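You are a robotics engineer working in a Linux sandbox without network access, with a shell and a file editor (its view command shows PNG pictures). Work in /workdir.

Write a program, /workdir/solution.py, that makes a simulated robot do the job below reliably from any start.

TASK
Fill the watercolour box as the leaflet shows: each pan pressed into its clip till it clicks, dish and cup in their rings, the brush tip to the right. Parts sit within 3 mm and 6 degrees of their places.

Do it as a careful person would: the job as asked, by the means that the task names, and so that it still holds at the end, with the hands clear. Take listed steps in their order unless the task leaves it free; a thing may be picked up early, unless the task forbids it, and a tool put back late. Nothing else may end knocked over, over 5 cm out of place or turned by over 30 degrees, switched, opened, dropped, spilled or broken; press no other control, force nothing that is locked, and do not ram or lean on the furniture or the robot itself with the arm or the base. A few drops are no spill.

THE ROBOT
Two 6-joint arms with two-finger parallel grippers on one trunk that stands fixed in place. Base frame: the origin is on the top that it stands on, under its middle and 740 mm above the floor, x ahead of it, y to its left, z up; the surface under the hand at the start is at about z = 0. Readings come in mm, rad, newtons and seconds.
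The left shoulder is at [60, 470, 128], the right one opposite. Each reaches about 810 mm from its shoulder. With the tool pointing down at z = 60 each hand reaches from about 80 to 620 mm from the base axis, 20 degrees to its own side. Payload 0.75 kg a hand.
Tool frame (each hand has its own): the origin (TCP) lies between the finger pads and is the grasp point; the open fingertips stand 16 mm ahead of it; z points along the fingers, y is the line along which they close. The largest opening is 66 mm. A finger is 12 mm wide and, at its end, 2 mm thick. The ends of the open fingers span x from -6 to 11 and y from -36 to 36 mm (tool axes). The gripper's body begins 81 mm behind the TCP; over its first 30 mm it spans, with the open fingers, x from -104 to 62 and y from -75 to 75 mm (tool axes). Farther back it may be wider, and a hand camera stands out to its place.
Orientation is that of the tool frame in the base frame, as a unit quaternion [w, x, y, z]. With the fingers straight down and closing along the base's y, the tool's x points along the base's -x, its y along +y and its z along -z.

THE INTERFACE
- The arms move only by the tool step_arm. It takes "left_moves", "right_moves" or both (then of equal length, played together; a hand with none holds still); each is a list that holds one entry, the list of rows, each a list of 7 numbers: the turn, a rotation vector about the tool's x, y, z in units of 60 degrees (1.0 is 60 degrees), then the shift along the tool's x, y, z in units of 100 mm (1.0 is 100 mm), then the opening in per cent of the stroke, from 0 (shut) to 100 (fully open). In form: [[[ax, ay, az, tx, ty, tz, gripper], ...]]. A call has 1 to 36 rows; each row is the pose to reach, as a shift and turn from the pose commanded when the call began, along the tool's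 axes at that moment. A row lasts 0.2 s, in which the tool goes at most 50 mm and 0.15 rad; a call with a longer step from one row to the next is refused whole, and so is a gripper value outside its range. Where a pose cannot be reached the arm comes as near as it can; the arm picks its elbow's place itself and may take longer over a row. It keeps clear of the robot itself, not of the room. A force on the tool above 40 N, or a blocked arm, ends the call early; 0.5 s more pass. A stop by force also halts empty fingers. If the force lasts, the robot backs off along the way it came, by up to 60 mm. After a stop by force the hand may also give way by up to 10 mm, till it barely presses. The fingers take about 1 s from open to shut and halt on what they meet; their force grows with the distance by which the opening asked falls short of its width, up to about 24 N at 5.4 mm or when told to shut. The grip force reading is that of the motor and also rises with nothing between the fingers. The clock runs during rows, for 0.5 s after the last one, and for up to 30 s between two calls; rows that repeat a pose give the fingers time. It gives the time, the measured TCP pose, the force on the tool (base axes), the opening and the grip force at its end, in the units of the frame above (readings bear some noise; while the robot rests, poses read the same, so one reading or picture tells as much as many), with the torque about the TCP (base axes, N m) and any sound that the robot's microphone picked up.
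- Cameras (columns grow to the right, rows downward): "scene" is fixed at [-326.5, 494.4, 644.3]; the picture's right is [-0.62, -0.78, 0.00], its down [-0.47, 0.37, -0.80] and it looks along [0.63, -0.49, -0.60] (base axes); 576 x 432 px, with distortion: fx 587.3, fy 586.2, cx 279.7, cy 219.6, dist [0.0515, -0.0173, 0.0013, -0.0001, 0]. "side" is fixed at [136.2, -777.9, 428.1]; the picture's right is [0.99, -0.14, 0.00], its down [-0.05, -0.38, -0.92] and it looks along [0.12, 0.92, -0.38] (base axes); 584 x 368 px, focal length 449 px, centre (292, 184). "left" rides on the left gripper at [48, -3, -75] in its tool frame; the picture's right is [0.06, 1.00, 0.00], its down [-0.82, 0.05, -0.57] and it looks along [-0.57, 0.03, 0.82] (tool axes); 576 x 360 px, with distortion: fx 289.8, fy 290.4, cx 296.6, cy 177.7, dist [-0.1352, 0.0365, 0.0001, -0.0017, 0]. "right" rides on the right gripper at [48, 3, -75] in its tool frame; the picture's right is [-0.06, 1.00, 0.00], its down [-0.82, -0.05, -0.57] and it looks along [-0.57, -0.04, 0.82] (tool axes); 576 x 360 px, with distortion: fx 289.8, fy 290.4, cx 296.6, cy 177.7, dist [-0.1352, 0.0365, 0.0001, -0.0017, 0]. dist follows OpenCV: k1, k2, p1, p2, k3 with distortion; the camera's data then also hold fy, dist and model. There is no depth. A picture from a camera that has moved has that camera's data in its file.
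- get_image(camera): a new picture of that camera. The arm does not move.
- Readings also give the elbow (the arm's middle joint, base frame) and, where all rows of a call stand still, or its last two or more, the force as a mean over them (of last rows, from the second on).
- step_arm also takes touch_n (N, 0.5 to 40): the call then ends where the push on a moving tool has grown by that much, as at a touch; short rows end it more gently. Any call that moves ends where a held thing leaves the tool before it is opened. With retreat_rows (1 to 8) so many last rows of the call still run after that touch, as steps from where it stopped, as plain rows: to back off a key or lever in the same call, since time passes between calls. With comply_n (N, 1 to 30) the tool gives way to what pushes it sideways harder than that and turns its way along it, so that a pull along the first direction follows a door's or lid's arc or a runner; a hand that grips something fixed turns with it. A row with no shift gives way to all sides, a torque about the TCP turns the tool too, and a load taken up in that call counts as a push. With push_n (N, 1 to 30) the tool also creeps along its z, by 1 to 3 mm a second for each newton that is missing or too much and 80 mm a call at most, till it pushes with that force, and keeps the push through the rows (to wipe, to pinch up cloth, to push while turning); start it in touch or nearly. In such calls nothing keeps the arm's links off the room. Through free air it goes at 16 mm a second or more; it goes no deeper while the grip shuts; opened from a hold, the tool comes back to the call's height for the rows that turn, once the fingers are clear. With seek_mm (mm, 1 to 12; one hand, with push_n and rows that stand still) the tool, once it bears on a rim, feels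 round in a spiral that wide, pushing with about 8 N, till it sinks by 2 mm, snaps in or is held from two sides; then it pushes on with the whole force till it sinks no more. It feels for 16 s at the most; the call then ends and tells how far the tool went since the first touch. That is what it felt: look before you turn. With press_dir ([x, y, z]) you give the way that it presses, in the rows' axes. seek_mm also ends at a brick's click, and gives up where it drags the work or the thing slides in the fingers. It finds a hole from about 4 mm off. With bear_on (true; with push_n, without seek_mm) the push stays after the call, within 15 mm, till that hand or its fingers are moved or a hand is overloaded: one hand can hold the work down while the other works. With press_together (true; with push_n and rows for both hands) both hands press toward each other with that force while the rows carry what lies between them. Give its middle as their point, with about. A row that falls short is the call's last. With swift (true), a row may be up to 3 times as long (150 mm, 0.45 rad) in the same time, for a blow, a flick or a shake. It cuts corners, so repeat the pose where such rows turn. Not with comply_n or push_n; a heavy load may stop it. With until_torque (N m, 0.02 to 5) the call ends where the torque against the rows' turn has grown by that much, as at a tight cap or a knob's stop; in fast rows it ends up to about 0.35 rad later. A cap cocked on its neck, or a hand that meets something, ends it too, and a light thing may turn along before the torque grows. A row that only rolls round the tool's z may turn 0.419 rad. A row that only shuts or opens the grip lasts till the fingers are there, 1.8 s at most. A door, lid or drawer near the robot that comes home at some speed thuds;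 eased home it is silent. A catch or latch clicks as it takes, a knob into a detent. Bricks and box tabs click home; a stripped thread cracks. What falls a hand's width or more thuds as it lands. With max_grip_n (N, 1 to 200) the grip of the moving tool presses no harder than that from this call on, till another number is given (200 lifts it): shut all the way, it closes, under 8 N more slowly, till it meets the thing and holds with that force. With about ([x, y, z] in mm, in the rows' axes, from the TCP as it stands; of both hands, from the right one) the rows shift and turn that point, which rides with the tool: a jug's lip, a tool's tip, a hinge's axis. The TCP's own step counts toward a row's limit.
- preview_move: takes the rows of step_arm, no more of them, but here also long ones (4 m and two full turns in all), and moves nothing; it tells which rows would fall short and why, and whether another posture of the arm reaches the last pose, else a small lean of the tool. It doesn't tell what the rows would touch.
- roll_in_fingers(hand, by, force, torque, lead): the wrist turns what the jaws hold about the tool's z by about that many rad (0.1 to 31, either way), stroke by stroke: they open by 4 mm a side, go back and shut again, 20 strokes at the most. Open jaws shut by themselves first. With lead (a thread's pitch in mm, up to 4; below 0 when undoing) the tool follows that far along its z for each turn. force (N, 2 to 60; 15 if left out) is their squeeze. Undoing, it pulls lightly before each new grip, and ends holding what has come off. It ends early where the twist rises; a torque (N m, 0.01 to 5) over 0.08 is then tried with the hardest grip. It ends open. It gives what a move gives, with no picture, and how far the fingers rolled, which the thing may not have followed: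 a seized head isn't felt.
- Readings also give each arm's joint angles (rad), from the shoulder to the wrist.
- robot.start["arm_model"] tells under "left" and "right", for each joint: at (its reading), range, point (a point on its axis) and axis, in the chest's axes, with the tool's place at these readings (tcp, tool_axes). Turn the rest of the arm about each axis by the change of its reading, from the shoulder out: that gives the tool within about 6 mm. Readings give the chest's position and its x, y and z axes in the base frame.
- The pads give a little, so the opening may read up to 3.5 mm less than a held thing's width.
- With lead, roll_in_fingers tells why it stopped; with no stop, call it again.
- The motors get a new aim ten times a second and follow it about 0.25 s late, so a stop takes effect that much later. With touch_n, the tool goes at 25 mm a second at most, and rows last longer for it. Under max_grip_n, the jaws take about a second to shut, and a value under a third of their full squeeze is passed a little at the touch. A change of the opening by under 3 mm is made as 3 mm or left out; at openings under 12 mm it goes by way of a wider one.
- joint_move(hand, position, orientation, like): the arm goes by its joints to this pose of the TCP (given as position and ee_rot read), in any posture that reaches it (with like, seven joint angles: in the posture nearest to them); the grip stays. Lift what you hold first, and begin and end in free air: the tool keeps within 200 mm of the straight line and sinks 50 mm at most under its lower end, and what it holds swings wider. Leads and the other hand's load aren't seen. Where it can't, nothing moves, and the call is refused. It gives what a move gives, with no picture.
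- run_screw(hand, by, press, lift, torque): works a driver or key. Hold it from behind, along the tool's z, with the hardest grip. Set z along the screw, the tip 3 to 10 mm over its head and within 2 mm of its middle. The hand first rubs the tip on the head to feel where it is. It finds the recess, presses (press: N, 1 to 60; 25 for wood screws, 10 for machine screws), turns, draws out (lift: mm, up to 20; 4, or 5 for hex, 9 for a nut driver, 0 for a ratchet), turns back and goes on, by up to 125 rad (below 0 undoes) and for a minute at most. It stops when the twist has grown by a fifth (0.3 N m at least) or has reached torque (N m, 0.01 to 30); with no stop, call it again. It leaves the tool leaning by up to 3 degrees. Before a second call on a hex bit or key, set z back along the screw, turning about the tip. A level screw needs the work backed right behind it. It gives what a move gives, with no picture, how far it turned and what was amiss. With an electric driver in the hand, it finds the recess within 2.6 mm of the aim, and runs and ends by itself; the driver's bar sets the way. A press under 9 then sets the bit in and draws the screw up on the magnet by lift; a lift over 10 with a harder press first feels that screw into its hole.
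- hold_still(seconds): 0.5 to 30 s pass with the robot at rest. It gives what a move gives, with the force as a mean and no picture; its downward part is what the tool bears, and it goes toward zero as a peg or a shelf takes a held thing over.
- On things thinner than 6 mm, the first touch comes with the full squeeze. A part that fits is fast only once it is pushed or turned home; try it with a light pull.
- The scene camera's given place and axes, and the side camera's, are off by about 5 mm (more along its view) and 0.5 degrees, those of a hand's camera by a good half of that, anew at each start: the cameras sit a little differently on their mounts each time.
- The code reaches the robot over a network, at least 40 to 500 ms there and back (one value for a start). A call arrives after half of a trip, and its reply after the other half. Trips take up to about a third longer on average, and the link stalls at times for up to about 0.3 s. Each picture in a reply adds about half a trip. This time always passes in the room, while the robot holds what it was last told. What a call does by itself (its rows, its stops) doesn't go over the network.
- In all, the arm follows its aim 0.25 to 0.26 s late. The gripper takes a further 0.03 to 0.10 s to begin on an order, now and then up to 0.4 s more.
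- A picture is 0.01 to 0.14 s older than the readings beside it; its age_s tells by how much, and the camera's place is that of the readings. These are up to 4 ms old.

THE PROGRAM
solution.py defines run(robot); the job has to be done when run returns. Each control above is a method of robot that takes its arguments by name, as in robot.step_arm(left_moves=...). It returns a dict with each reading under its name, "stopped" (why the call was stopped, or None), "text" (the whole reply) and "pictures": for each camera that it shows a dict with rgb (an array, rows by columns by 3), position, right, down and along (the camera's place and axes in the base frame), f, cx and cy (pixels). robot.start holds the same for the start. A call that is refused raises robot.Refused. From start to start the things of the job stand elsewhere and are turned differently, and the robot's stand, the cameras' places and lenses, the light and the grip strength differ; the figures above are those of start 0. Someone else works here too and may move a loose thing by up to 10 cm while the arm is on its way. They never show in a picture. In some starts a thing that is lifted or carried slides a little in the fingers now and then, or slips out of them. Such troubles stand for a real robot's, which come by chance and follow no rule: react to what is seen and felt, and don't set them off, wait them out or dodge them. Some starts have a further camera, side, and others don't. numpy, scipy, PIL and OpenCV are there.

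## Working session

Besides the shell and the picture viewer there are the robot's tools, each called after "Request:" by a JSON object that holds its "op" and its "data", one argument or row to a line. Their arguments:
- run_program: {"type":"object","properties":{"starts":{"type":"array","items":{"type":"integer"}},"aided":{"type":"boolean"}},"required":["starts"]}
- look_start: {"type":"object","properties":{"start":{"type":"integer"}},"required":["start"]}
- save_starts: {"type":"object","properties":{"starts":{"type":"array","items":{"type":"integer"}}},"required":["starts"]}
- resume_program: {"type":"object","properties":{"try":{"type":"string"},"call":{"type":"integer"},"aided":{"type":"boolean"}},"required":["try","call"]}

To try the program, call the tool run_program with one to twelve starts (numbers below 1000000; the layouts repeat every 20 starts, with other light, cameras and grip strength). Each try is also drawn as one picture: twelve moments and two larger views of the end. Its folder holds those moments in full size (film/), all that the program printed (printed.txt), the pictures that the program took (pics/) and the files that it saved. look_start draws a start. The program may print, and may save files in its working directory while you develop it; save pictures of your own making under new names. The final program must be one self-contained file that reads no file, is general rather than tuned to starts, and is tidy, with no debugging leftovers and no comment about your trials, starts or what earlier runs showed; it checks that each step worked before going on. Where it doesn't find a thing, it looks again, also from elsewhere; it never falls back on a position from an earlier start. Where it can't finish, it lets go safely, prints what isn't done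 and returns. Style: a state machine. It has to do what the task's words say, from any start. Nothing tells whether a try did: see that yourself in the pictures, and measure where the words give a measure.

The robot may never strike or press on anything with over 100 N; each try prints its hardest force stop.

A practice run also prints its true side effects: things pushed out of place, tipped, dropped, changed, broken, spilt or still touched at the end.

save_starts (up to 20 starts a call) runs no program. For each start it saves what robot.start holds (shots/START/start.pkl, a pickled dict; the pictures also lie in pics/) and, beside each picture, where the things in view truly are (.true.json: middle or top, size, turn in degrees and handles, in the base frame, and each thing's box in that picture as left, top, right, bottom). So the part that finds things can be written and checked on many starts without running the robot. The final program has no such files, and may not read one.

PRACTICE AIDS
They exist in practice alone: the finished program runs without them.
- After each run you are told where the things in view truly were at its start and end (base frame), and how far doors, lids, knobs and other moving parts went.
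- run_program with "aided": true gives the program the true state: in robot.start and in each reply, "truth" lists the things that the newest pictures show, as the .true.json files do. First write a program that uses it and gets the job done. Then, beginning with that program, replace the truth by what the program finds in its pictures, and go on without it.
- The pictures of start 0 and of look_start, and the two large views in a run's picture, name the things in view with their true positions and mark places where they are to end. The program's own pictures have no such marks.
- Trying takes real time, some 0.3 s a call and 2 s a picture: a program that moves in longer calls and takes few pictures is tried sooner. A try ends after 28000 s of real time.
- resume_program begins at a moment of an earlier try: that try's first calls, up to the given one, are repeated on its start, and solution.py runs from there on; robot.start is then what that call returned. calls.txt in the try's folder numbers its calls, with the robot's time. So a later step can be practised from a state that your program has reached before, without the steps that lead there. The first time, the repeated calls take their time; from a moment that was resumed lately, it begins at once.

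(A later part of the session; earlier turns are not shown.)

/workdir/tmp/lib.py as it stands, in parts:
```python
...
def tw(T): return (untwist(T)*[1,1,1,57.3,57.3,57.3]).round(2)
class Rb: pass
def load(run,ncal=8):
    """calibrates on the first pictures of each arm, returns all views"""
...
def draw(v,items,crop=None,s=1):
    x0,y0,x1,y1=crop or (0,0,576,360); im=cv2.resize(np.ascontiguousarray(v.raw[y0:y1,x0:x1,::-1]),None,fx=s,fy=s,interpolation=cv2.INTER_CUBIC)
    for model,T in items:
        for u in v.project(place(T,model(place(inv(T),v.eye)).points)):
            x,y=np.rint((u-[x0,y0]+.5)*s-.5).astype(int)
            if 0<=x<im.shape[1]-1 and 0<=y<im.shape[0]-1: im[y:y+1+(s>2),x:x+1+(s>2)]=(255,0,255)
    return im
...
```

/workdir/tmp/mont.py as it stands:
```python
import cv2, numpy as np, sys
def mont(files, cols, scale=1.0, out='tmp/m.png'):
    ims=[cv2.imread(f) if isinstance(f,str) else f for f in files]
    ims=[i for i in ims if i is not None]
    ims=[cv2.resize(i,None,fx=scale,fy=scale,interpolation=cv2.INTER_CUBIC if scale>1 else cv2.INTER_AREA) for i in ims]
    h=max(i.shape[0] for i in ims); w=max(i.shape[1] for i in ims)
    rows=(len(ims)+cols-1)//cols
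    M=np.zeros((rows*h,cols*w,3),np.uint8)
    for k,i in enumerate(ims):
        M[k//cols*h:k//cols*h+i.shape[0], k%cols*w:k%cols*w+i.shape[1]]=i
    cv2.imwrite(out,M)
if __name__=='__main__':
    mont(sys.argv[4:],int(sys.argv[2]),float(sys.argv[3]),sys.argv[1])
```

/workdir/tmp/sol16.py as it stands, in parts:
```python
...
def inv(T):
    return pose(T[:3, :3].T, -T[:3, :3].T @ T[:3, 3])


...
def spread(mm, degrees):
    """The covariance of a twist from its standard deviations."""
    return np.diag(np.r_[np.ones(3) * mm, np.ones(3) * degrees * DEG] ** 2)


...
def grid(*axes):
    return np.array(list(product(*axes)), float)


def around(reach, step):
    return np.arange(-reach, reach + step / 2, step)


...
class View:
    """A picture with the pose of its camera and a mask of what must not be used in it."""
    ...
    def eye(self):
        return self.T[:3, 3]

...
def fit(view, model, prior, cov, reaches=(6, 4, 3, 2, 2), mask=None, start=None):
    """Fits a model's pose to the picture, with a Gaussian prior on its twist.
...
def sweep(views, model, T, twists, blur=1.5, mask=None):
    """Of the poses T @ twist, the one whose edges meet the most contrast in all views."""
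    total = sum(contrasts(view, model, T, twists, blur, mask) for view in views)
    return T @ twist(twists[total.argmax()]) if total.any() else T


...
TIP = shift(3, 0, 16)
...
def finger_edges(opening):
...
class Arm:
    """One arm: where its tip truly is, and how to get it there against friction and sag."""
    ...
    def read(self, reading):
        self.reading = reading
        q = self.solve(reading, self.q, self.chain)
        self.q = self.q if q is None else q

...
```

```bash
cd /workdir; sed -n 1,290p src/f_job.py
```

```text
# ---------------------------------------------------------------- the job

# Views of the box for calibration: the point aimed at, yaw, lean and distance, for the left arm.
CALIBRATION_VIEWS = [((0, 100), -90, 25, 300), ((0, 30), -90, 15, 200), ((0, 60), -160, 0, 200),
                     ((0, 50), 0, 0, 190), ((0, 60), 45, -20, 220), ((0, 40), 90, -20, 170),
                     ((20, -10), 90, -25, 150)]
# Points aimed at to look over an arm's side of the table; the later ones only while something is missing.
SURVEY = [(x, 240) for x in (90, 195, 300, 405)]
SURVEY_FURTHER = [(x, y) for y, xs in ((90, (450, 350, 250, 150)), (350, (150, 250, 350, 450)),
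                                       (-80, (430, 130))) for x in xs]
# Points in the box, and the yaws from which to look at them for a thing that has gone missing.
SURVEY_BOX = [(-40, 0, 0), (30, 0, 0), (0, 45, -90), (0, -45, 90)]
HOVER, CLOSE = 30.0, 8.5
IN_HAND = spread(np.array([1.0, 0.6, 0.8]), np.array([1.5, 2.5, 1.5]))
IN_PLACE = spread(1.5, np.array([1.0, 1.0, 3.0]))
PRESSES, HARDEST = (14, 18, 22, 26, 30, 34), 31.0
TRIES = 20


class Job:
    """The state machine: each state is a method that returns the next one."""

    def __init__(self, robot):
        self.robot = robot
        self.arms = [Arm(robot, 'left'), Arm(robot, 'right')]
        self.calibration = Calibration(self.arms)
        self.table = Table(self.calibration)
        self.arm, self.parked, self.calibrated = self.arms[0], set(), set()
        self.box_known = False
        self.tries, self.passed_over, self.second_round = Counter(), [], False
        self.name = self.thing = self.plan = None
        self.gripped = self.hold = self.box_seen = None
        self.placing, self.goes, self.top_presses = False, 0, 0

    def run(self):
        state, troubles = self.choose, 0
        while state is not None:
            note('==', state.__name__, self.name)  #D
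            try:
                state = state()
            except (Trouble, self.robot.Refused, np.linalg.LinAlgError) as trouble:
                print(f'{self.name or "preparing"}: {trouble}')
                note('TROUBLE', trouble)  #D
                if isinstance(trouble, OutOfReach) or state == self.grip:
                    self.table.shunned.append(self.arm.goal)
                troubles += 1
                state = self.recover if troubles < 30 else self.give_up if troubles < 33 else None
        undone = [name for name in HOMES if name not in self.table.seated]
        print('Not done: ' + ', '.join(undone) if undone else 'The box is filled.')

    # helpers

    @property
    def side(self):
        return 1 if self.arm is self.arms[0] else -1

    @property
    def handy_arms(self):
        """Both arms, first that on the side where the thing in turn belongs."""
        return self.arms if HOMES[self.name][0] is PAN else self.arms[::-1]

    def travel(self, goal):
        held = None if self.hold is None else place(self.hold, self.thing.kind.hull)
        self.parked.discard(self.arm)
        self.arm.resume()
        self.arm.move(*self.table.route(self.arm, goal, held))

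    def park(self):
        if self.arm not in self.parked:
            self.arm.opening = FULL_OPENING
            self.travel(downward((250, 420 * self.side, 200)))
            self.parked.add(self.arm)

    def use(self, arm):
        if arm is not self.arm:
            self.park()
            self.arm = arm

    def look_at(self, point, distance, yaws=(0, -45, -90, 45, 90), leans=(-10, 8, -22, 22)):
        """A view of a point on the table from the first of these sides that the hand can take."""
        if self.hold is None:
            self.arm.opening = FULL_OPENING
        for yaw, lean in product(yaws, leans):
            T = self.arm.aimed((*point[:2], FLOOR), yaw * self.side * DEG, lean * DEG, distance)
            if self.table.ease(self.arm, T, FULL_OPENING, None) > 0.1:
                self.travel(T)
                return self.arm.look()
        return None

    def notice(self, view, expected=None, trusted=False, inside=()):
        """Takes what a view shows into the list of loose things; a trusted thing that fits has no rival."""
        if view is None:
            return []
        kinds = [kind for name, (kind, _) in HOMES.items() if name not in self.table.seated]
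        again = list(filter(None, [expected and found_again(view, self.table, expected)]))
        sure = [thing for thing in again if trusted and thing.score > 0.8]
        found = sifted(again + find_things(view, self.table, kinds, sure, inside))
        for thing in found:  #D
            note('   saw', thing.kind.name, tw(thing.T), round(thing.score, 2), thing.paint)  #D
        self.table.loose = sifted(self.table.loose + found)
        return found

    def looks_in_box(self, point=None):
        """The looks by which the thing in turn is sought in the box, if that point is there.
        Empty clips look like white pans."""
        if point is not None and not self.table.in_box(point):
            return ()
        return ANY_LOOK if HOMES[self.name][0] is DISH else COLOURED

    def candidates(self, kinds):
        return [thing for thing in self.table.loose
                if thing.kind in kinds and not any(thing.is_at(spot) for spot in self.passed_over)]

    def identify(self, name):
        """The loose thing of that name, or else a pan whose paint doesn't show."""
        things = self.candidates([HOMES[name][0]])
        painted = [thing for thing in things if thing.paint is not None]
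        if painted:
            pans = painted + [thing for thing in self.table.seated.values() if thing.kind is PAN]
            index = name_colours([pan.paint for pan in pans]).get(name, len(pans))
            if index < len(painted):
                return painted[index]
        return max((thing for thing in things if thing.paint is None), key=lambda t: t.quality, default=None)

    def missing(self, kinds):
        """Whether the thing in turn is still to be found; at the outset, any of these kinds."""
        wanted = sum(kind in kinds for name, (kind, _) in HOMES.items() if name not in self.table.seated)
        return self.identify(self.name) is None if self.name else wanted > len(self.candidates(kinds))

    def holding(self):
        return self.plan.width - 5 < self.arm.width < self.plan.width + 3

    def see_held(self, view):
        """Measures how the thing sits in the fingers; it may have slid since it was gripped."""
        edges, expected = self.thing.kind.on_white, self.arm.tip @ self.gripped
        axes = pose(self.gripped[:3, :3])
        found = fit(view, edges, expected, turned(IN_HAND, axes))
        if found.score < 0.8:
            slides = grid(around(9, 1), [0], around(9, 1.5), [0], around(30, 6) * DEG, [0]) @ adjoint(axes)
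            slid = fit(view, edges, sweep([view], edges, expected, slides), turned(4 * IN_HAND, axes))
            if slid.score > found.score + 0.15 and slid.count > 1.25 * found.count:
                found, self.gripped = slid, inv(self.arm.tip) @ slid.T
        note('   held', tw(inv(self.arm.tip) @ found.T @ inv(self.plan.hold)), round(found.score, 2), found.count)  #D
        if not self.holding() or found.score < 0.4:
            raise Trouble('it is not in the fingers as it was gripped')
        self.hold = inv(self.arm.tip) @ found.T

    def see_box(self, view, reach, more=()):
        """Measures the box's pose in this view, near where it was seen last; says if it is there."""
        box = self.box_seen
        bodies = self.table.seated_hulls(box) + [thing.hull for thing in self.table.loose] + list(more)
        mask = view.covering(bodies, 4)
        cov = spread(reach / 3, 0.1 + reach / 10)
        shifts = grid(around(reach, 0.75), around(reach, 0.75), [0], [0], [0], around(reach, 2) * DEG / 4)
        starts = box, sweep([view], box_edges, box, shifts, mask=mask)
        found = max((fit(view, box_edges, box, cov, (4, 3, 2, 2), mask, T) for T in starts),
                    key=lambda found: found.count / (1 + (np.hypot(*(found.T - box)[:2, 3]) / 7) ** 2))
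        note('   box', tw(inv(box) @ found.T), round(found.score, 2), found.count)  #D
        if found.score < 0.54 * self.arm.clarity or found.count < 40:
            return False
        self.box_seen = found.T
        return True

    def tip_for(self, *offset):
        """The tip's pose that has the held thing that far from its place, in the box's axes."""
        return self.box_seen @ shift(*offset) @ self.plan.goal @ inv(self.hold)

    def off_goal(self):
        """Where the held thing is from its goal, in the box's axes."""
        return place(inv(self.box_seen) @ self.arm.tip, self.hold[:3, 3]) - self.plan.goal[:3, 3]

    def at_home(self, view, name):
        """Whether a view shows that thing in its place."""
        kind, home = HOMES[name]
        others = [place(self.box_seen @ HOMES[other][1], thing.kind.hull)
                  for other, thing in self.table.seated.items() if other != name]
        found = fit(view, kind.on_white, self.box_seen @ home, IN_PLACE, mask=view.covering(others, 1))
        off = untwist(inv(self.box_seen @ home) @ found.T)
        note('   home', name, tw(twist(off)), round(found.score, 2), found.count)  #D
        colours = end_seen(view, kind, found.T)[1]
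        empty_ring = (kind is DISH and found.score < 0.66
                      or kind is CUP and (colours is None or vividness(np.median(colours, axis=0)) < 0.4))
        return (found.score > 0.4 and not empty_ring
                and np.linalg.norm(off[:3]) < 2.7 and np.linalg.norm(off[3:]) < 5 * DEG)

    def astray(self, names):
        """Those of these things that no view from several sides shows in their places."""
        for yaw in (-70, -110, 0):
            view = names and self.look_at(place(self.table.box, (-10, -30, 0)), 190, (yaw,))
            self.box_seen = self.table.box
            if view and self.see_box(view, 6):
                names = [name for name in names if not self.at_home(view, name)]
        return names

    def press_until_click(self, point):
        """Presses harder and harder; it ends early if the hand sinks further than a clip would let it."""
        lowest = self.arm.tip[2, 3] - 3.5
        for force in PRESSES:
            if not self.arm.clicked and self.arm.tip[2, 3] > lowest and np.linalg.norm(self.arm.force) < HARDEST:
                self.arm.press(point, force)
                note('   press', force, self.arm.tip[:3, 3], self.arm.force)  #D

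    def lower_and_let_go(self):
        """Lowers the held thing onto what is under it, lets go and draws back."""
        arm, solids = self.arm, self.table.floors() + self.table.obstacles()
        hull = place(arm.tip @ self.hold, self.thing.kind.hull)
        gap = next(gap for gap in np.arange(0, 900, 0.5) if distances(hull - gap * Z, solids).min() < 0.8)
        low = shift(0, 0, -gap) @ arm.tip
        arm.move(raised(low, 8), pace=10)
        arm.move(low, pace=2, hold=1)
        self.hold = None
        arm.grip(self.plan.opening)
        arm.move(raised(arm.tip, HOVER), pace=10)

    # states

    def find_box(self):
        """Finds the box from above, wherever it is."""
        for x, y, yaw in ((250, 20, -70), (300, -40, -100), (200, 60, -30), (250, 120, -70), (330, 60, 0)):
            view = self.look_at((x, y * self.side - 40), 340, (yaw,), (12, 0, 24))
            if view is not None:
                if self.box_known:
                    self.calibration.loosen(30, 15)
                _, found = self.calibration.search(self.arm, view)
                note('   search', tw(found.T), found.score, found.count)  #D
                if self.calibration.sure(found):
                    self.calibration.update(self.arm, found)
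                    self.box_known = True
                    return self.choose if self.hold is None else self.carry
        if self.box_known:
            raise Trouble('the box is not to be seen')
        print('The box is not to be seen.')
        return self.give_up

    def calibrate(self):
        """Learns the arm's errors from views of the box."""
        self.use(next(arm for arm in reversed(self.arms) if arm not in self.calibrated))
        if not self.box_known:
            return self.find_box
        views, scores = [], []
        first = [((0, 20), -70, 12, 340)] if self.calibrated else []
        for (x, y), yaw, lean, distance in first + CALIBRATION_VIEWS:
            view = self.look_at(place(self.table.box, (x, y * self.side, 0)), distance, (yaw,), (lean,))
            found = view and self.calibration.track(self.arm, view)
            note('   cal', found and (found.score, found.count))  #D
            if found and self.calibration.sure(found):
                self.calibration.update(self.arm, found)
                view.T = self.arm.tip @ self.arm.mount
                views.append(view)
                scores.append(found.score)
        if len(views) < 4:
            self.box_known = False
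            raise Trouble('the box showed in too few views')
        self.calibrated.add(self.arm)
        self.arm.clarity = np.median(scores)
        self.table.views += views[2:]
        return self.survey

    def survey(self):
        """Looks over the arm's side of the table, and further while something is missing."""
        kinds = [PAN] if self.side > 0 else [DISH, CUP, BRUSH]
        views = [self.look_at((x, y * self.side), 275) for x, y in SURVEY]
        views = [view for view in views if view is not None]
        if self.name is None or self.table.board is None:
            self.table.views += views
            self.table.find_board_and_leaflet()
            note('   board', tw(self.table.board), 'leaflet', tw(self.table.leaflet), 'box', tw(self.table.box))  #D
        self.table.loose = [thing for thing in self.table.loose if thing.kind not in kinds]
        for view in views:
            self.notice(view)
        box_views = []
        for x, y, yaw in SURVEY_BOX if self.name else ():
            if self.missing(kinds):
                box_views.append(self.look_at(place(self.table.box, (x, y, 0)), 200, (yaw, yaw + 45, yaw - 45)))
                self.notice(box_views[-1], inside=self.looks_in_box())
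        for x, y in SURVEY_FURTHER:
            if self.missing(kinds):
                self.notice(self.look_at((x, y * self.side), 240))
        for view in box_views:
            if self.missing(kinds):
                self.notice(view, inside=ANY_LOOK)
        return self.choose

    def choose(self):
        """Takes the next thing in the leaflet's order."""
        if len(self.calibrated) < len(self.arms):
            return self.calibrate
        todo = [name for name in HOMES if name not in self.table.seated and self.tries[name] < TRIES]
```

```bash
cd /workdir; sed -n 291,530p src/f_job.py; cat dev/hook.py dev/drop.py
```

```text
        if not todo:
            return self.inspect
        self.name = todo[0]
        self.thing = thing = self.identify(self.name)
        self.tries[self.name] += 1 if thing else TRIES // 5
        if thing is None:
            self.use(self.handy_arms[0])
            return self.survey
        self.table.loose = [other for other in self.table.loose
                            if other is thing or not (other.blank and self.table.in_box(other.middle))]
        plain = (thing.kind is not BRUSH and thing.known and thing.T[2, 2] > 0.99
                 and not self.table.uneven(thing.kind, thing.middle))
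        return self.plan_grip if plain or thing.side_views is not None else self.examine

    def examine(self):
        """Takes a slanting look at a thing whose height or top a view from above leaves in doubt."""
        self.use(self.handy_arms[0])
        doubted = self.thing
        across = doubted.T[:3, 2 if abs(doubted.T[2, 2]) < 0.7 else 1]
        yaws = heading(-across) / DEG * self.side + np.array([0, 180, 40, -40, 140, -140])
        view = self.look_at(doubted.middle, 175, yaws, (15, 5))
        doubted.side_views = []
        if view is not None:
            self.table.loose.remove(doubted)
            for thing in self.notice(view, doubted, inside=self.looks_in_box(doubted.middle)):
                thing.side_views = [view] if thing.is_at(doubted.middle) else None
            doubted.quality = 0.0
            self.table.loose = sifted(self.table.loose + [doubted])
        return self.choose

    def plan_grip(self):
        """Plans the way into the box; failing that, a way to lay the thing down more handily."""
        thing, home = self.thing, HOMES[self.name][1]
        for arm in self.handy_arms:
            self.plan = (thing.known and plan_into_box(self.table, arm, thing, home)
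                         or plan_set_down(self.table, arm, thing))
            if self.plan is not None:
                note('   plan', arm.side, tw(thing.T), 'pick', self.plan.pick[:3, 2], 'hold', tw(self.plan.hold), self.plan.opening, tw(self.plan.goal), self.plan.into_box)  #D
                self.use(arm)
                return self.approach
        if not self.table.shunned:
            print(f'{self.name}: there is no way to grip it where it lies')
            self.passed_over.append(thing.middle)
        self.table.shunned = []
        return self.choose

    def approach(self):
        """Hovers over the thing and measures it again; it may have been moved."""
        planned, plan = self.thing, self.plan
        self.arm.opening = plan.opening
        self.travel(raised(plan.pick, HOVER))
        self.table.loose.remove(planned)
        view = self.arm.look()
        for thing in self.notice(view, planned, True, self.looks_in_box(planned.middle)):
            if thing.kind is planned.kind and thing.is_at(planned.middle) and thing in self.table.loose:
                thing.paint = planned.paint if thing.paint is None else thing.paint
                thing.side_views = planned.side_views
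                if thing.side_views:
                    thing.T = triangulated(self.table, thing, [view, *thing.side_views])
                    note('   tri', tw(thing.T))  #D
                picks = [thing.T @ spin @ inv(plan.hold) for spin in thing.kind.spins]
                pick = min(picks, key=lambda T: np.linalg.norm(untwist(inv(plan.pick) @ T)[3:]))
                change = untwist(inv(plan.pick) @ pick)
                note('   hover', tw(twist(change)))  #D
                if (np.linalg.norm(change[:3]) < 10 and np.linalg.norm(change[3:]) < 14 * DEG
                        and (not plan.into_box or self.identify(self.name) is thing)
                        and self.table.ease(self.arm, pick, plan.opening, thing) >= 0):
                    self.thing, self.plan = thing, plan._replace(pick=pick)
                    return self.grip
        return self.choose

    def grip(self):
        arm, plan = self.arm, self.plan
        arm.reach(raised(plan.pick, 12), 3.0, 4.0, pace=10, moves=2)
        arm.reach(plan.pick, 2.0, 1.2, pace=6, moves=6)
        hold = inv(arm.tip) @ plan.pick @ plan.hold
        arm.grip(0)
        note('   grip', arm.width, arm.force)  #D
        self.table.loose.remove(self.thing)
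        if not self.holding():
            raise Trouble('the fingers closed wrongly on it')
        self.gripped = self.hold = pose(plan.hold[:3, :3], hold[:3, 3] * [1, 0, 1])
        self.goes = 0
        arm.move(raised(arm.tip, 16), pace=8)
        return self.carry if plan.into_box else self.set_down

    def set_down(self):
        """Puts the held thing on the board, and looks how it has come to lie."""
        self.travel(raised(self.plan.goal @ inv(self.plan.hold), HOVER))
        if not self.holding():
            raise Trouble('it has left the fingers')
        self.lower_and_let_go()
        return self.look_around

    def carry(self):
        """Brings the held thing over its place and measures both."""
        self.box_seen, self.placing = self.table.box, False
        self.travel(self.tip_for(0, 0, HOVER))
        view = self.arm.look()
        self.see_held(view)
        if not self.see_box(view, 6, [place(self.arm.tip @ self.hold, self.thing.kind.hull)]):
            self.tries[self.name] += 2
            return self.find_box if self.tries[self.name] < TRIES else self.give_up
        return self.insert

    def insert(self):
        """Lowers the thing into its place, and tries again where it lands on an edge."""
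        arm, aim = self.arm, np.zeros(2)
        self.placing, self.top_presses, arm.clicked = True, 0, False
        for _ in range(3):
            arm.reach(self.tip_for(0, 0, CLOSE), 1.5, 2.5, pace=10, moves=2)
            view = arm.look()
            self.see_held(view)
            self.see_box(view, 2, [place(arm.tip @ self.hold, self.thing.kind.hull)])
            note('   off', self.off_goal())  #D
            if np.hypot(*self.off_goal()[:2]) > 1.0:
                arm.reach(self.tip_for(0, 0, CLOSE - 1.5), 1.0, 2.5, moves=4)
            arm.move(self.tip_for(*aim, -0.5), pace=2, hold=1)
            arm.press(place(arm.tip, self.hold[:3, 3]), 5)
            off = self.off_goal()
            note('   down', off, arm.force)  #D
            if arm.clicked or (off[2] < 2.6 and np.hypot(*off[:2]) < 2.7):
                return self.press if self.thing.kind is PAN else self.release
            aim = np.clip(aim - 0.5 * off[:2], -1.5, 1.5)
        self.goes += 1
        if self.goes == 2:
            raise Trouble('it does not go into its place')
        arm.move(raised(arm.tip, 16), pace=8)
        self.placing = False
        return self.find_box

    def press(self):
        """Presses the pan down while it is still gripped."""
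        self.press_until_click(place(self.arm.tip, self.hold[:3, 3]))
        return self.release

    def release(self):
        """Lets go; a pan is kept pressed meanwhile, or the fingers would pull it out of its clip."""
        self.arm.press(place(self.arm.tip, self.hold[:3, 3]), 7 if self.thing.kind is PAN else 0)
        self.hold = None
        self.arm.grip(self.plan.width + 8)
        return self.check

    def check(self):
        """Draws back and checks that the thing is in its place, and that a pan has clicked."""
        arm, thing, home = self.arm, self.thing, self.box_seen @ self.plan.goal
        arm.reach(at_least(arm.tip, home[2, 3] + thing.kind.half[2] + 18), 12, 9, pace=10, moves=4)
        arm.grip(self.plan.opening)
        view = arm.look()
        self.see_box(view, 4, [place(home, thing.kind.hull)])
        x, y, _ = self.box_seen[:3, 3]
        self.calibration.box = shift(x, y, self.table.box[2, 3]) @ turn(Z, heading(self.box_seen[:3, 0]))
        in_place = self.at_home(view, self.name)
        if arm.clicked if thing.kind is PAN else in_place or not self.astray([self.name]):
            self.table.seated[self.name] = thing
        elif in_place and self.top_presses < 2:
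            return self.press_on_top
        else:
            print(f'{self.name}: it is not seated yet')
            thing.T, thing.quality = self.box_seen @ self.plan.goal, 0.0
            for found in self.notice(view, thing, in_place, self.looks_in_box()):
                found.side_views = [] if in_place and found.is_at(thing.middle) else None
        self.placing = False
        return self.choose

    def press_on_top(self):
        """Presses with the fingertips on a pan that lies in its clip but hasn't clicked."""
        arm, home = self.arm, self.box_seen @ self.plan.goal
        axes, top = (home @ inv(self.plan.hold))[:3, :3], place(home, PAINT * Z)
        tip = pose(axes, top + 5 * np.sign(axes[2, 0]) * axes[:, 0])
        self.top_presses += 1
        arm.grip(14)
        arm.reach(raised(tip, 7), 1.5, 2.5)
        arm.move(tip, pace=2, hold=1)
        self.press_until_click(top)
        return self.check

    def recover(self):
        """Backs off upward; a thing that is still held, and not by a clip, is then put down on the board."""
        arm = self.arm
        if self.hold is None or not self.holding() or (self.placing and arm.clicked):
            self.hold = None
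            arm.grip(min(FULL_OPENING, max(arm.opening, arm.width + 8)))
        with suppress(OutOfReach):
            arm.play([shift(0, 0, rise * (arm.tip[2, 3] < 120)) @ arm.command for rise in (10, 25, 40)])
        arm.in_step = False
        arm.resume()
        if self.hold is None:
            return self.check if self.placing else self.look_around
        self.placing, self.thing.T = False, arm.tip @ self.hold
        lean = tipping(self.thing.kind, inv(self.hold), 0)[0]
        goal = set_down_pose(self.table, arm, self.thing, self.hold, lean, self.plan.opening)
        if goal is None:
            self.lower_and_let_go()
            return self.look_around
        self.plan = self.plan._replace(goal=goal, hold=self.hold, into_box=False)
        return self.set_down

    def look_around(self):
        """Looks under the hand for the thing in turn, if its place is no longer known."""
        if self.thing is not None and self.thing not in self.table.loose:
            self.thing, point = None, self.arm.tip[:3, 3]
            for k, yaws in enumerate(((0, -45, 45), (-110, -70, -150), (110, 70, 150))):
                if k == 0 or self.identify(self.name) is None:
                    self.notice(self.look_at(point, 200, yaws), inside=self.looks_in_box())
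        return self.choose

    def inspect(self):
        """Looks at the things that no clip holds; what has left its place is fetched again."""
        doubted = self.astray([name for name, thing in self.table.seated.items() if thing.kind is not PAN])
        for name in doubted:
            print(f'{name}: it has left its place')
            del self.table.seated[name]
            self.tries[name] += TRIES // 4
        if len(self.table.seated) < len(HOMES) and not (doubted or self.second_round):
            self.tries, self.passed_over, self.second_round = Counter(), [], True
            return self.choose
        return self.choose if doubted else self.finish

    def give_up(self):
        if self.hold is not None:
            self.lower_and_let_go()
        return self.finish

    def finish(self):
        self.park()
        return None


def run(robot):
    Job(robot).run()


# ---- development harness (not part of the final program)
import pickle as _pickle, traceback as _tb, time as _time
_LOG=[]; _DBG=[]; _STATE={}
np.set_printoptions(suppress=True,linewidth=220,precision=2)
def tw(T): return (untwist(T)*[1,1,1,57.3,57.3,57.3]).round(2)
def note(*a):
    s=f"[{len(_LOG)} t={_STATE.get('clock',0)}] "+' '.join(str(round(x,2)) if isinstance(x,float) else str(x) for x in a); _DBG.append(s)
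    if _STATE.get('echo'): print(s)
class _Logged:
    def __init__(s,robot):
        s._r=robot; s.start=robot.start; s.Refused=robot.Refused; s.old=[]; s.true={}
        if RESUME:
            s.start,old=_pickle.load(open(f'/workdir/runs/{RESUME[0]}/log.pkl','rb')); s.old=old[:RESUME[1]]
        _STATE['start']=s.start
    def track(s,name,kw,r):
        if isinstance(r,tuple): return
        for side in('left','right'):
            if name=='joint_move' and kw['hand']==side: s.true[side]=pose(from_quaternion(kw['orientation']),kw['position'])
            if name=='step_arm' and side+'_moves' in kw and side in s.true:
                x=np.array(kw[side+'_moves'][0][-1]); s.true[side]=s.true[side]@twist(np.r_[x[3:6]*100,x[:3]*60*DEG])
                if r['stopped']: s.true[side]=pose(from_quaternion(r[side+'_ee_rot']),r[side+'_position'])
    def fix(s,name,kw):
        for side in list(s.true):
            if name=='joint_move' and kw['hand']==side: del s.true[side]
            elif name=='step_arm' and side+'_moves' in kw:
                D=inv(s.true.pop(side))@_ARMS[side].command; rows=[]
                for x in np.array(kw[side+'_moves'][0]):
                    y=untwist(D@twist(np.r_[x[3:6]*100,x[:3]*60*DEG])); rows.append([float(v) for v in(*(y[3:]/(60*DEG)),*(y[:3]/100),x[6])])
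                kw[side+'_moves']=[rows]; note('resumed',side,tw(D))
    def __getattr__(s,name):
        def call(**kw):
            if len(_LOG)>CAP+(RESUME[1] if RESUME else 0): raise RuntimeError('call cap')
            try:
                if s.old:
                    n,kw,r=s.old.pop(0); assert n==name,('replay diverged',len(_LOG),n,name); s.track(n,kw,r)
                    if isinstance(r,tuple): raise s._r.Refused(r[1])
                else:
                    s.fix(name,kw); r=getattr(s._r,name)(**kw)
            except s._r.Refused as e:
                _LOG.append((name,kw,('refused',str(e)))); note('REFUSED',name,e); raise
            _LOG.append((name,kw,r)); _STATE['clock']=r.get('clock',_STATE.get('clock')); 
            if 'truth' in r and r['truth']: _STATE['truth']=r['truth']
            for l in r['text'].split('\n'):
                if l and not l.startswith(('left_','right_','left joints','right joints','chest','clock','stops so')) and name!='get_image' and name!='preview_move': note('  text:',l[:200])
            return r
        return call
_run=run; _ARMS={}; _init=Arm.__init__
def _reg(s,robot,side): _init(s,robot,side); _ARMS[side]=s
Arm.__init__=_reg
RESUME=None; CAP=720
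def run(robot):
    try: _run(_Logged(robot))
    except Exception:
        note(_tb.format_exc()); print(_tb.format_exc()[-900:])
    finally:
        if not _STATE.get('replay'):
            _pickle.dump((_STATE['start'],_LOG),open('log.pkl','wb')); open('dbg.txt','w').write('\n'.join(_DBG)+'\n')


# ---- development only: lets things fall on the way, to practise the recovery
_carry=Job.carry; _move=Arm.move; _DROP={'done':set()}
def _dropping_carry(s):
    rng=_DROP.setdefault('rng',np.random.default_rng(int(abs(s.arms[0].home.sum())*1e4)+7))
    if s.name not in _DROP['done']:
        _DROP['done'].add(s.name)
        if rng.random()<(0.4 if s.thing.kind is PAN else 0.75): _DROP['at']=rng.uniform(0.35,1.0)
    return _carry(s)
def _dropping_move(s,*goals,**kw):
    if 'at' not in _DROP: return _move(s,*goals,**kw)
    steps,_=s.path(goals,34.0); c=[s.chain(s.commanded(q,w))[0] for q,w in steps]; k=max(1,int(len(c)*_DROP.pop('at')))
    s.play(c[:k]); note('== INJECTED DROP',s.tip[:3,3]); s.opening=min(66,s.width+9); s.play((c+c[-1:]*2)[k:k+2])
    raise Trouble('injected slip')
_dropping_carry.__name__='carry'; Job.carry=_dropping_carry; Arm.move=_dropping_move
```

```bash
cd /workdir; cat tmp/dbg.sh; ls runs/016_start35; head -150 runs/016_start35/dbg.txt | cut -c1-200
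```

```text
#!/bin/bash
# dbg.sh run from to : compact log
awk -v a=$2 -v b=$3 '{n=substr($1,2)+0; if(n>=a&&n<=b) print}' runs/$1/dbg.txt | grep -vE "${4:-reach|text:|saw pan.*\]$}" | sed -E 's/ t=[0-9.]+\]/]/; s/ +/ /g; s/\[ /[/g' | cut -c1-190
calls.txt
dbg.txt
film
film.png
log.pkl
pics
printed.txt
solution.py
[0 t=0] == choose None
[0 t=0] == calibrate None
[2 t=3.8] == find_box None
[5 t=8.2]    search [283.28 -35.3    1.88   0.44   0.67   3.62] 0.96 743
[5 t=8.2] == choose None
[5 t=8.2] == calibrate None
[7 t=12.6]    cal (np.float64(0.9473684210526315), 828)
[9 t=15.6]    cal (np.float64(0.9656593406593407), 703)
[11 t=19.7]    cal (np.float64(0.9504643962848297), 614)
[14 t=27.1]    cal (np.float64(0.9137614678899083), 498)
[16 t=30.5]    cal (np.float64(0.9406474820143885), 523)
[18 t=33.8]    cal (np.float64(0.8766066838046273), 341)
[20 t=35.9]    cal (np.float64(0.8985801217038539), 443)
[20 t=35.9] == survey None
[28 t=47.4]    board [322.44 -45.02   0.     0.     0.     0.  ] leaflet [518.16 -29.     0.     0.     0.     0.25] box [298.44 -45.02   0.     0.     0.    -0.43]
[28 t=47.4]    saw brush [ 231.85 -301.09   17.35    0.     -0.     89.57] 1.0 None
[28 t=47.4]    saw cup [ 435.89 -333.77   29.2    -0.     -0.    172.09] 0.97 None
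[28 t=47.4]    saw brush [ 227.22 -300.54   23.     -0.      0.     89.78] 0.89 None
[28 t=47.4]    saw dish [ 444.89 -189.33   19.53   -0.      0.      0.83] 0.9 None
[28 t=47.4]    saw brush [ 226.58 -300.     22.67    0.     -0.     89.65] 0.93 None
[28 t=47.4]    saw dish [ 443.91 -189.5    19.71   -0.      0.      4.28] 0.89 None
[28 t=47.4]    saw cup [ 435.72 -334.23   28.93   -0.     -0.    138.1 ] 0.84 None
[28 t=47.4]    saw dish [ 443.54 -189.15   20.03    0.      0.    176.93] 0.93 None
[28 t=47.4] == choose None
[28 t=47.4] == calibrate None
[31 t=62.0]    cal (np.float64(0.9102870813397129), 761)
[33 t=65.8]    cal (np.float64(0.8087056128293242), 706)
[35 t=68.9]    cal (np.float64(0.7860026917900403), 584)
[37 t=73.2]    cal (np.float64(0.7877428998505231), 527)
[40 t=81.1]    cal (np.float64(0.8392857142857143), 470)
[42 t=84.6]    cal (np.float64(0.8767605633802817), 498)
[44 t=88.2]    cal (np.float64(0.8387850467289719), 359)
[46 t=90.5]    cal (np.float64(0.8662790697674418), 447)
[46 t=90.5] == survey None
[54 t=102.9]    board [322.36 -45.02   0.     0.     0.     0.25] leaflet [515.05 -30.16   0.     0.     0.     1.5 ] box [296.36 -43.02   0.     0.     0.     0.06]
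[54 t=102.9]    saw pan [201.36 219.03  17.6   -0.     0.    92.14] 1.0 [242.95 137.34  29.6 ]
[54 t=102.9]    saw pan [234.46 156.92  17.68  -0.    -0.   177.12] 1.0 [141.55  78.34  36.82]
[54 t=102.9]    saw pan [287.4  238.97  17.7   -0.    -0.   126.59] 1.0 [ 68.52 171.41  57.97]
[54 t=102.9]    saw pan [286.12 173.03  17.96  -0.    -0.     3.25] 1.0 [253.23 237.16  67.32]
[54 t=102.9]    saw pan [224.72 331.51   5.62  -0.     0.    98.87] 0.92 [ 40.56 192.55 196.01]
[54 t=102.9]    saw pan [373.54 105.36  17.75  -0.    -0.   173.97] 1.0 [229.73  53.41  48.26]
[54 t=102.9]    saw pan [332.28 331.41  14.75 -68.94  69.51  68.94] 0.95 None
[54 t=102.9]    saw pan [202.68 219.06  17.76   0.     0.    92.9 ] 0.99 [254.2  150.35  39.58]
[54 t=102.9]    saw pan [288.62 239.16  17.68   0.     0.   127.09] 1.0 [ 67.76 184.82  57.06]
[54 t=102.9]    saw pan [287.72 173.06  17.73   0.    -0.     2.56] 1.0 [254.25 252.07  78.67]
[54 t=102.9]    saw pan [438.59 164.31  17.79   0.     0.   107.85] 0.99 [ 70.31 100.87 224.59]
[54 t=102.9]    saw pan [225.39 331.54   5.88   0.     0.    98.05] 0.91 [ 38.5  208.08 211.55]
[54 t=102.9]    saw pan [339.43 334.58   9.43  89.92   4.71   4.71] 1.0 None
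[54 t=102.9]    saw pan [288.94 239.54  17.88   0.     0.   127.1 ] 1.0 [ 62.09 168.61  54.2 ]
[54 t=102.9]    saw pan [235.91 157.5   17.85   0.    -0.   177.98] 1.0 [152.76  90.66  53.6 ]
[54 t=102.9]    saw pan [288.06 173.47  17.65  -0.     0.     3.73] 0.98 [248.21 230.37  60.95]
[54 t=102.9]    saw pan [235.98 105.61  17.71  -0.    -0.     5.02] 1.0 [245.64 154.33 198.72]
[54 t=102.9]    saw pan [225.65 331.66   5.88   0.     0.    98.41] 0.98 [ 34.59 193.03 196.21]
[54 t=102.9]    saw pan [439.   164.52  17.68  -0.     0.   108.94] 0.99 [ 55.28  87.99 209.43]
[54 t=102.9]    saw pan [339.8  333.96   9.45 -89.92  -4.53   4.53] 0.86 None
[54 t=102.9]    saw pan [376.28 105.92  17.55   0.    -0.   175.27] 0.99 [245.38  62.81  58.92]
[54 t=102.9]    saw pan [339.79 334.46   9.49 -89.95  -3.8    3.8 ] 1.0 None
[56 t=124.9]    saw pan [438.07 164.76  17.83   0.     0.   108.56] 1.0 [ 57.99  93.41 224.98]
[56 t=124.9]    saw pan [375.07 105.64  17.94  -0.    -0.   175.19] 1.0 [249.25  42.1   35.32]
[58 t=128.1]    saw pan [306.22 105.55  17.77  -0.     0.   179.98] 1.0 [43.38 41.   40.98]
[58 t=128.1]    saw pan [376.13 105.57  17.6   -0.     0.   175.36] 1.0 [227.35  46.42  41.28]
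[58 t=128.1]    saw pan [288.24 173.41  17.66  -0.     0.     3.49] 1.0 [244.68 227.12  48.89]
[58 t=128.1]    saw pan [439.1  164.53  17.67  -0.     0.   108.72] 1.0 [ 51.09  83.95 202.83]
[58 t=128.1]    saw pan [289.15 239.41  17.71   0.     0.   126.65] 0.98 [ 59.11 164.18  49.47]
[58 t=128.1]    saw pan [340.24 343.09  16.59 -67.47  -5.69 -10.06] 0.85 None
[58 t=128.1] == choose None
[58 t=128.1] == plan_grip yellow
[58 t=128.1]    plan left [288.24 173.41  17.66  -0.     0.     3.49] pick [-0.02  0.34 -0.94] hold [  -0.86    0.      2.36 -116.41  116.41  -20.53] 45.0 [ 44.    82.    22.1    0.    -0.   180.01] T
[58 t=128.1] == approach yellow
[60 t=138.0]    saw pan [287.99 173.33  17.63  -0.    -0.     3.51] 1.0 [249.5  229.69  42.16]
[60 t=138.0]    saw pan [ 306.05  105.55   17.22   -0.     -0.   -179.73] 1.0 [44.45 42.44 42.9 ]
[60 t=138.0]    hover [-0.07 -0.26  0.01  0.01 -0.   -0.02]
[60 t=138.0] == grip yellow
[61 t=140.8]    reach [ 1.2  -2.14  4.34]
[62 t=141.6]    reach [ 0.01 -0.34 -0.83]
[63 t=142.9]    reach [-0.32 -0.07  0.26]
[64 t=144.8]    grip 0.0 [ 0.57 -0.67  1.52]
[64 t=144.8] TROUBLE the fingers closed wrongly on it
[64 t=144.8] == recover yellow
[67 t=148.0] == look_around yellow
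[69 t=151.9]    saw pan [288.12 173.53  17.49  -0.     0.     3.45] 0.92 [245.36 226.49  46.15]
[69 t=151.9]    saw pan [288.78 239.54  17.72  -0.     0.   127.24] 0.94 [ 56.44 163.66  46.5 ]
[69 t=151.9]    saw pan [438.79 164.66  17.72  -0.     0.   108.67] 1.0 [ 56.23  87.82 207.95]
[69 t=151.9]    saw pan [375.74 105.69  17.68  -0.    -0.   174.91] 1.0 [225.36  41.27  36.03]
[69 t=151.9]    saw pan [225.68 331.44   6.07  -0.     0.    98.25] 0.95 [ 32.73 186.69 189.83]
[69 t=151.9]    saw pan [235.92 157.46  17.96  -0.    -0.   178.2 ] 1.0 [147.07  82.51  40.01]
[69 t=151.9]    saw pan [236.05 105.74  17.89  -0.    -0.     5.08] 1.0 [243.65 150.22 195.33]
[69 t=151.9] == choose yellow
[69 t=151.9] == plan_grip yellow
[69 t=151.9]    plan left [288.12 173.53  17.49  -0.     0.     3.45] pick [ 0.02 -0.34 -0.94] hold [  -0.86    0.      2.36 -116.41  116.41  -20.53] 45.0 [ 44.    82.    22.1    0.    -0.   180.01] T
[69 t=151.9] == approach yellow
[71 t=158.3]    saw pan [288.22 174.28  18.26   0.     0.     3.56] 1.0 [243.32 225.92  52.22]
[71 t=158.3]    saw pan [289.01 240.29  17.99  -0.    -0.   126.98] 0.99 [ 53.74 158.4   45.05]
[71 t=158.3]    hover [-0.43 -0.15 -0.98  0.04 -0.   -0.1 ]
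[71 t=158.3] == grip yellow
[72 t=161.5]    reach [ 0.14 -0.23 -0.27]
[73 t=162.8]    reach [0.55 0.1  0.1 ]
[74 t=164.2]    grip 0.0 [ 0.43 -0.6   2.07]
[74 t=164.2] TROUBLE the fingers closed wrongly on it
[74 t=164.2] == recover yellow
[77 t=167.4] == look_around yellow
[79 t=171.5]    saw pan [287.71 173.75  17.85  -0.     0.     3.52] 1.0 [245.23 226.82  46.78]
[79 t=171.5]    saw pan [288.74 239.61  17.88   0.     0.   126.93] 0.98 [ 56.25 164.8   46.65]
[79 t=171.5]    saw pan [438.82 164.93  17.69  -0.     0.   108.3 ] 1.0 [ 56.96  89.81 209.16]
[79 t=171.5]    saw pan [235.91 157.58  17.86  -0.    -0.   178.02] 1.0 [147.81  84.19  43.25]
[79 t=171.5]    saw pan [225.61 331.54   6.09  -0.     0.    98.48] 0.93 [ 32.53 186.12 189.37]
[79 t=171.5]    saw pan [236.04 105.91  17.9   -0.    -0.     5.03] 1.0 [244.49 151.74 196.25]
[79 t=171.5]    saw pan [375.65 105.9   17.74  -0.     0.   174.92] 0.98 [226.85  41.59  36.51]
[79 t=171.5] == choose yellow
[79 t=171.5] == plan_grip yellow
[79 t=171.5]    plan left [287.71 173.75  17.85  -0.     0.     3.52] pick [-0. -0. -1.] hold [   0.      0.      0.8   127.29 -127.29   -0.  ] 45.0 [44.  82.  22.1  0.   0.   0. ] True
[79 t=171.5] == approach yellow
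[81 t=178.5]    saw pan [287.95 172.51  17.65   0.     0.     3.56] 1.0 [254.68 245.02  47.31]
[81 t=178.5]    saw pan [236.12 156.39  17.79   0.    -0.   178.14] 1.0 [147.34  80.06  34.53]
[81 t=178.5]    saw pan [288.82 238.45  17.8   -0.     0.   126.93] 0.99 [ 62.2  173.91  51.76]
[81 t=178.5]    hover [ 1.25 -0.16  0.2  -0.   -0.   -0.04]
[81 t=178.5] == grip yellow
[82 t=181.9]    reach [0.11 0.55 0.36]
[83 t=183.0]    reach [1.2  0.71 0.73]
[84 t=184.5]    grip 0.0 [ 0.11 -0.68  1.56]
[84 t=184.5] TROUBLE the fingers closed wrongly on it
[84 t=184.5] == recover yellow
[87 t=187.6] == look_around yellow
[89 t=191.9]    saw pan [287.69 173.56  17.92  -0.     0.     3.37] 1.0 [248.65 229.93  47.11]
[89 t=191.9]    saw pan [375.86 105.66  17.39  -0.    -0.   174.59] 1.0 [229.65  40.91  35.6 ]
[89 t=191.9]    saw pan [438.79 164.73  17.65   0.     0.   108.32] 1.0 [ 57.62  90.   211.34]
[89 t=191.9]    saw pan [235.81 157.5   17.97  -0.    -0.   178.14] 1.0 [148.37  82.67  39.39]
[89 t=191.9]    saw pan [225.52 331.52   6.1   -0.     0.    98.42] 0.93 [ 33.68 188.96 192.72]
[89 t=191.9]    saw pan [236.   105.75  17.87  -0.     0.     5.12] 1.0 [247.16 152.3  197.77]
[89 t=191.9]    saw pan [288.66 239.52  17.92   0.     0.   126.94] 0.85 [ 57.48 165.1   47.16]
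[89 t=191.9] == choose yellow
[89 t=191.9] == plan_grip yellow
[89 t=191.9]    plan left [287.69 173.56  17.92  -0.     0.     3.37] pick [-0. -0. -1.] hold [   0.      0.      0.8   127.29 -127.29   -0.  ] 45.0 [44.  82.  22.1  0.   0.   0. ] True
[89 t=191.9] == approach yellow
[91 t=197.9]    saw pan [287.96 174.51  17.75  -0.    -0.     3.46] 1.0 [247.61 230.61  63.95]
[91 t=197.9]    saw pan [306.07 106.62  17.5    0.     0.     0.82] 1.0 [58.12 55.56 55.36]
[91 t=197.9]    hover [ 0.93  0.33  0.17 -0.   -0.   -0.09]
[91 t=197.9] == grip yellow
[92 t=200.3]    reach [ 0.02 -0.29  0.16]
[93 t=201.3]    reach [ 0.05 -0.17  0.4 ]
[94 t=202.6]    grip 28.8 [ 0.06 -0.11  1.14]
[95 t=203.7]   text: stopped in row 2 (left hand): the held thing left the tool; the commanded pose is now the measured one
[95 t=203.7] TROUBLE the left arm was stopped: stopped in row 2 (left hand): the held thing left the tool; the commanded pose is now the measured one
[95 t=203.7] == recover yellow
[98 t=206.9] == look_around yellow
[100 t=211.3]    saw pan [281.31 172.8   17.61  -0.     0.    10.89] 0.96 [229.1  211.13  40.95]
[100 t=211.3]    saw pan [375.79 105.62  17.78  -0.    -0.   174.88] 0.99 [211.22  39.15  34.19]
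[100 t=211.3]    saw pan [235.88 157.31  18.13  -0.    -0.   178.12] 1.0 [137.05  76.5   37.83]
[100 t=211.3]    saw pan [438.94 164.59  17.73  -0.     0.   108.65] 1.0 [ 51.41  82.14 195.38]
[100 t=211.3]    saw pan [236.07 105.57  17.95  -0.    -0.     5.01] 1.0 [228.07 139.85 182.39]
```

```bash
cd /workdir; export OMP_NUM_THREADS=1 OPENBLAS_NUM_THREADS=1; cat tmp/show2.py; cat tmp/rp.py; cat tmp/lib.py; grep -c . runs/016_start35/calls.txt; ls runs/016_start35/pics | head -40; cat runs/016_start35/printed.txt | head
```

```text
import sys,pickle,cv2,numpy as np
sys.path.insert(0,'tmp'); from mont import mont
# show2 out cols scale x0,y0,x1,y1 run:call...
x0,y0,x1,y1=map(int,sys.argv[4].split(',')); ims=[]; L={}
for a in sys.argv[5:]:
    if ':' in a: run,a=a.split(':')
    if run not in L: L[run]=pickle.load(open(f'runs/{run}/log.pkl','rb'))[1]
    n,kw,r=L[run][int(a)-1]; assert n=='get_image',(a,n)
    im=np.ascontiguousarray(r['pictures'][kw['camera']]['rgb'][y0:y1,x0:x1,::-1]); im=cv2.resize(im,None,fx=float(sys.argv[3]),fy=float(sys.argv[3]),interpolation=cv2.INTER_CUBIC); cv2.putText(im,run[-7:]+':'+a,(5,20),0,0.6,(0,255,255),2); ims.append(im)
mont(ims,int(sys.argv[2]),1.0,sys.argv[1])
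# replay a run offline up to a call; leaves job in J
import sys,pickle,time; sys.path[:0]=['.','dev','tmp']
import importlib, numpy as np
def replay(run,upto,mod='solution'):
    S=importlib.import_module(mod); from fake import Replay
    R=Replay(run); R.log=R.log[:upto]; S._STATE['replay']=True; S.CAP=10**6
    J=S.Job(S._Logged(R))
    try: J.run()
    except Replay.End as e: print('stopped:',e)
    return S,J
import sys,pickle,time,json; sys.path[:0]=['dev','tmp','src']
exec(compile(''.join(open(f'src/{f}.py').read() for f in("a_core","b_models","d_things","c_arm","e_plan","f_job")),'all','exec'))
from mont import mont
np.set_printoptions(suppress=True,linewidth=200,precision=2)
def note(*a): pass
def tw(T): return (untwist(T)*[1,1,1,57.3,57.3,57.3]).round(2)
class Rb: pass
def load(run,ncal=8):
    """calibrates on the first pictures of each arm, returns all views"""
    st,log=pickle.load(open(f'runs/{run}/log.pkl','rb')); r=Rb(); r.start=st
    arms={s:Arm(r,s) for s in('left','right')}; C=Calibration(list(arms.values())); seen={'left':0,'right':0}; first=True; V=[]; truth=[]
    for ps in(0,1):
      for i,(n,kw,rep) in enumerate(log):
        if isinstance(rep,tuple) or n=='preview_move': continue
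        for t in rep.get('truth') or []:
            if not any(t['centre']==o['centre'] for o in truth): truth.append(t)
        if n!='get_image':
            for a in arms.values(): a.take(rep)
        elif kw['camera'] in arms:
            a=arms[kw['camera']]; r.get_image=lambda camera:rep
            if ps==0:
                if seen[a.side]>=ncal: continue
                v=a.look(); seen[a.side]+=1; f=C.search(a,v)[1] if first else C.track(a,v); first=False
                if C.sure(f): C.update(a,f)
            else:
                v=a.look(); v.i=i+1; v.side=a.side; v.tip=a.tip; v.raw=a.picture['rgb']; v.width=a.width; V.append(v)
    return C,arms,V,truth
def draw(v,items,crop=None,s=1):
    x0,y0,x1,y1=crop or (0,0,576,360); im=cv2.resize(np.ascontiguousarray(v.raw[y0:y1,x0:x1,::-1]),None,fx=s,fy=s,interpolation=cv2.INTER_CUBIC)
    for model,T in items:
        for u in v.project(place(T,model(place(inv(T),v.eye)).points)):
            x,y=np.rint((u-[x0,y0]+.5)*s-.5).astype(int)
            if 0<=x<im.shape[1]-1 and 0<=y<im.shape[0]-1: im[y:y+1+(s>2),x:x+1+(s>2)]=(255,0,255)
    return im
def cached(run):
    d=pickle.load(open(f'tmp/cache_{run}.pkl','rb')); r=Rb(); r.start=d['start']
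    arms={s:Arm(r,s) for s in('left','right')}; C=Calibration(list(arms.values())); C.box=d['box']; V={}
    for s,a in arms.items(): a.errors=d['errors'][s]; a.mount=d['mount'][s]
    for x in d['V']:
        v=View(dict(rgb=x['raw'],f=x['focal'][0],fy=x['focal'][1],cx=x['centre'][0],cy=x['centre'][1],dist=x['dist']),x['T'])
        v.mask=np.unpackbits(x['mask']).reshape(v.mask.shape); v.i,v.side,v.tip,v.raw,v.width=x['i'],x['side'],x['tip'],x['raw'],x['width']; v.truth=d['truths'].get(v.i); V[v.i]=v
    return C,arms,V,d['truth']
RUNS='012_start0 013_start14 013_start4 013_start6 014_start13 014_start15 014_start17 014_start18 014_start4 014_start5 014_start6 014_start8'.split()
787
000_left.json
000_left.png
000_right.json
000_right.png
000_scene.json
000_scene.png
000_side.json
000_side.png
006_right.json
006_right.png
008_right.json
008_right.png
011_right.json
011_right.png
013_right.json
013_right.png
017_right.json
017_right.png
020_right.json
020_right.png
022_right.json
022_right.png
025_right.json
025_right.png
027_right.json
027_right.png
030_right.json
030_right.png
032_right.json
032_right.png
035_right.json
035_right.png
039_left.json
039_left.png
042_left.json
042_left.png
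044_left.json
044_left.png
047_left.json
047_left.png
yellow: the fingers closed wrongly on it
yellow: the fingers closed wrongly on it
yellow: the fingers closed wrongly on it
yellow: the left arm was stopped: stopped in row 2 (left hand): the held thing left the tool; the commanded pose is now the measured one
yellow: the fingers closed wrongly on it
yellow: the fingers closed wrongly on it
yellow: the left arm was stopped: stopped in row 2 (left hand): the held thing left the tool; the commanded pose is now the measured one
yellow: the fingers closed wrongly on it
yellow: the fingers closed wrongly on it
yellow: the fingers closed wrongly on it
```

```bash
cd /workdir; export OMP_NUM_THREADS=1 OPENBLAS_NUM_THREADS=1; cat > tmp/v1.py <<'E'
exec(open('tmp/lib.py').read())
import glob
st,log=pickle.load(open('runs/016_start35/log.pkl','rb')); r=Rb(); r.start=st
ims=[]
for s in('left','right'):
    a=Arm(r,s); print(s,a.knows_mount,tw(inv(inv(TIP)@a.read_mount)@a.mount), a.mount[:3,3]-(inv(TIP)@a.read_mount)[:3,3])
    v=View(st['pictures'][s],a.mount); v.raw=st['pictures'][s]['rgb']
    e=finger_edges(a.width)
    ims.append(draw(v,[(lambda eye:e,np.eye(4))],(0,150,576,360),2))
n=0
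for i,(nm,kw,rep) in enumerate(log):
    if nm=='get_image' and kw['camera']=='left':
        a=Arm(r,'left'); a.width=float(rep.get('left_gripper_width',66)); 
        p=rep['pictures']['left']; 
        view, edges = View(p, inv(TIP) @ a.read_mount), finger_edges(66)
        shifts = grid(around(7, 1), around(7, 1), around(7, 2), [0], [0], [0])
        start = sweep([view], lambda eye: edges, np.eye(4), shifts)
        f = fit(view, lambda eye: edges, np.eye(4), spread(3, 0.3), start=start)
        print(i+1,tw(start),tw(f.T),round(f.score,2),f.count); n+=1
        if n>12: break
mont(ims,1,1.0,'tmp/o.png')
E
python3 tmp/v1.py
```

```text
left False [0. 0. 0. 0. 0. 0.] [0. 0. 0.]
right True [-2.68 -0.24 -5.81  0.02 -0.19 -0.1 ] [ 3.7  -2.47 -4.61]
31 [ 7. -1. -1.  0.  0.  0.] [ 7.79 -0.59 -3.72  0.1   0.17 -0.08] 0.72 97
33 [ 7. -1. -1.  0.  0.  0.] [ 7.86 -0.5  -3.99  0.1   0.14 -0.05] 0.72 96
35 [ 7. -1. -1.  0.  0.  0.] [ 7.8  -0.61 -3.82  0.09  0.16 -0.09] 0.76 102
37 [ 7.  2. -1.  0.  0.  0.] [ 7.71  1.52 -3.6  -0.22  0.11  0.34] 0.71 95
40 [ 7. -1. -1.  0.  0.  0.] [ 6.56 -1.96 -0.01  0.27  0.02 -0.35] 0.64 86
42 [ 7. -1. -1.  0.  0.  0.] [ 7.52 -0.86 -2.89  0.12  0.1  -0.14] 0.71 95
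44 [ 7. -1. -1.  0.  0.  0.] [ 7.28 -1.16 -2.22  0.18  0.09 -0.19] 0.69 93
46 [6. 3. 1. 0. 0. 0.] [ 6.42  3.16  0.39 -0.42 -0.03  0.62] 0.74 99
48 [ 6. -2.  1.  0.  0.  0.] [ 6.76 -1.43 -1.39  0.21  0.05  0.02] 0.51 68
50 [6. 3. 1. 0. 0. 0.] [ 6.91  2.52 -1.25 -0.35 -0.04  0.54] 0.72 96
52 [ 7.  2. -1.  0.  0.  0.] [ 7.2   2.17 -2.05 -0.29  0.05  0.45] 0.74 99
54 [ 7. -1. -1.  0.  0.  0.] [ 7.4  -1.   -2.58  0.12  0.1  -0.16] 0.7 94
56 [ 7. -1. -1.  0.  0.  0.] [ 7.58 -0.84 -3.07  0.1   0.16 -0.14] 0.71 95
```

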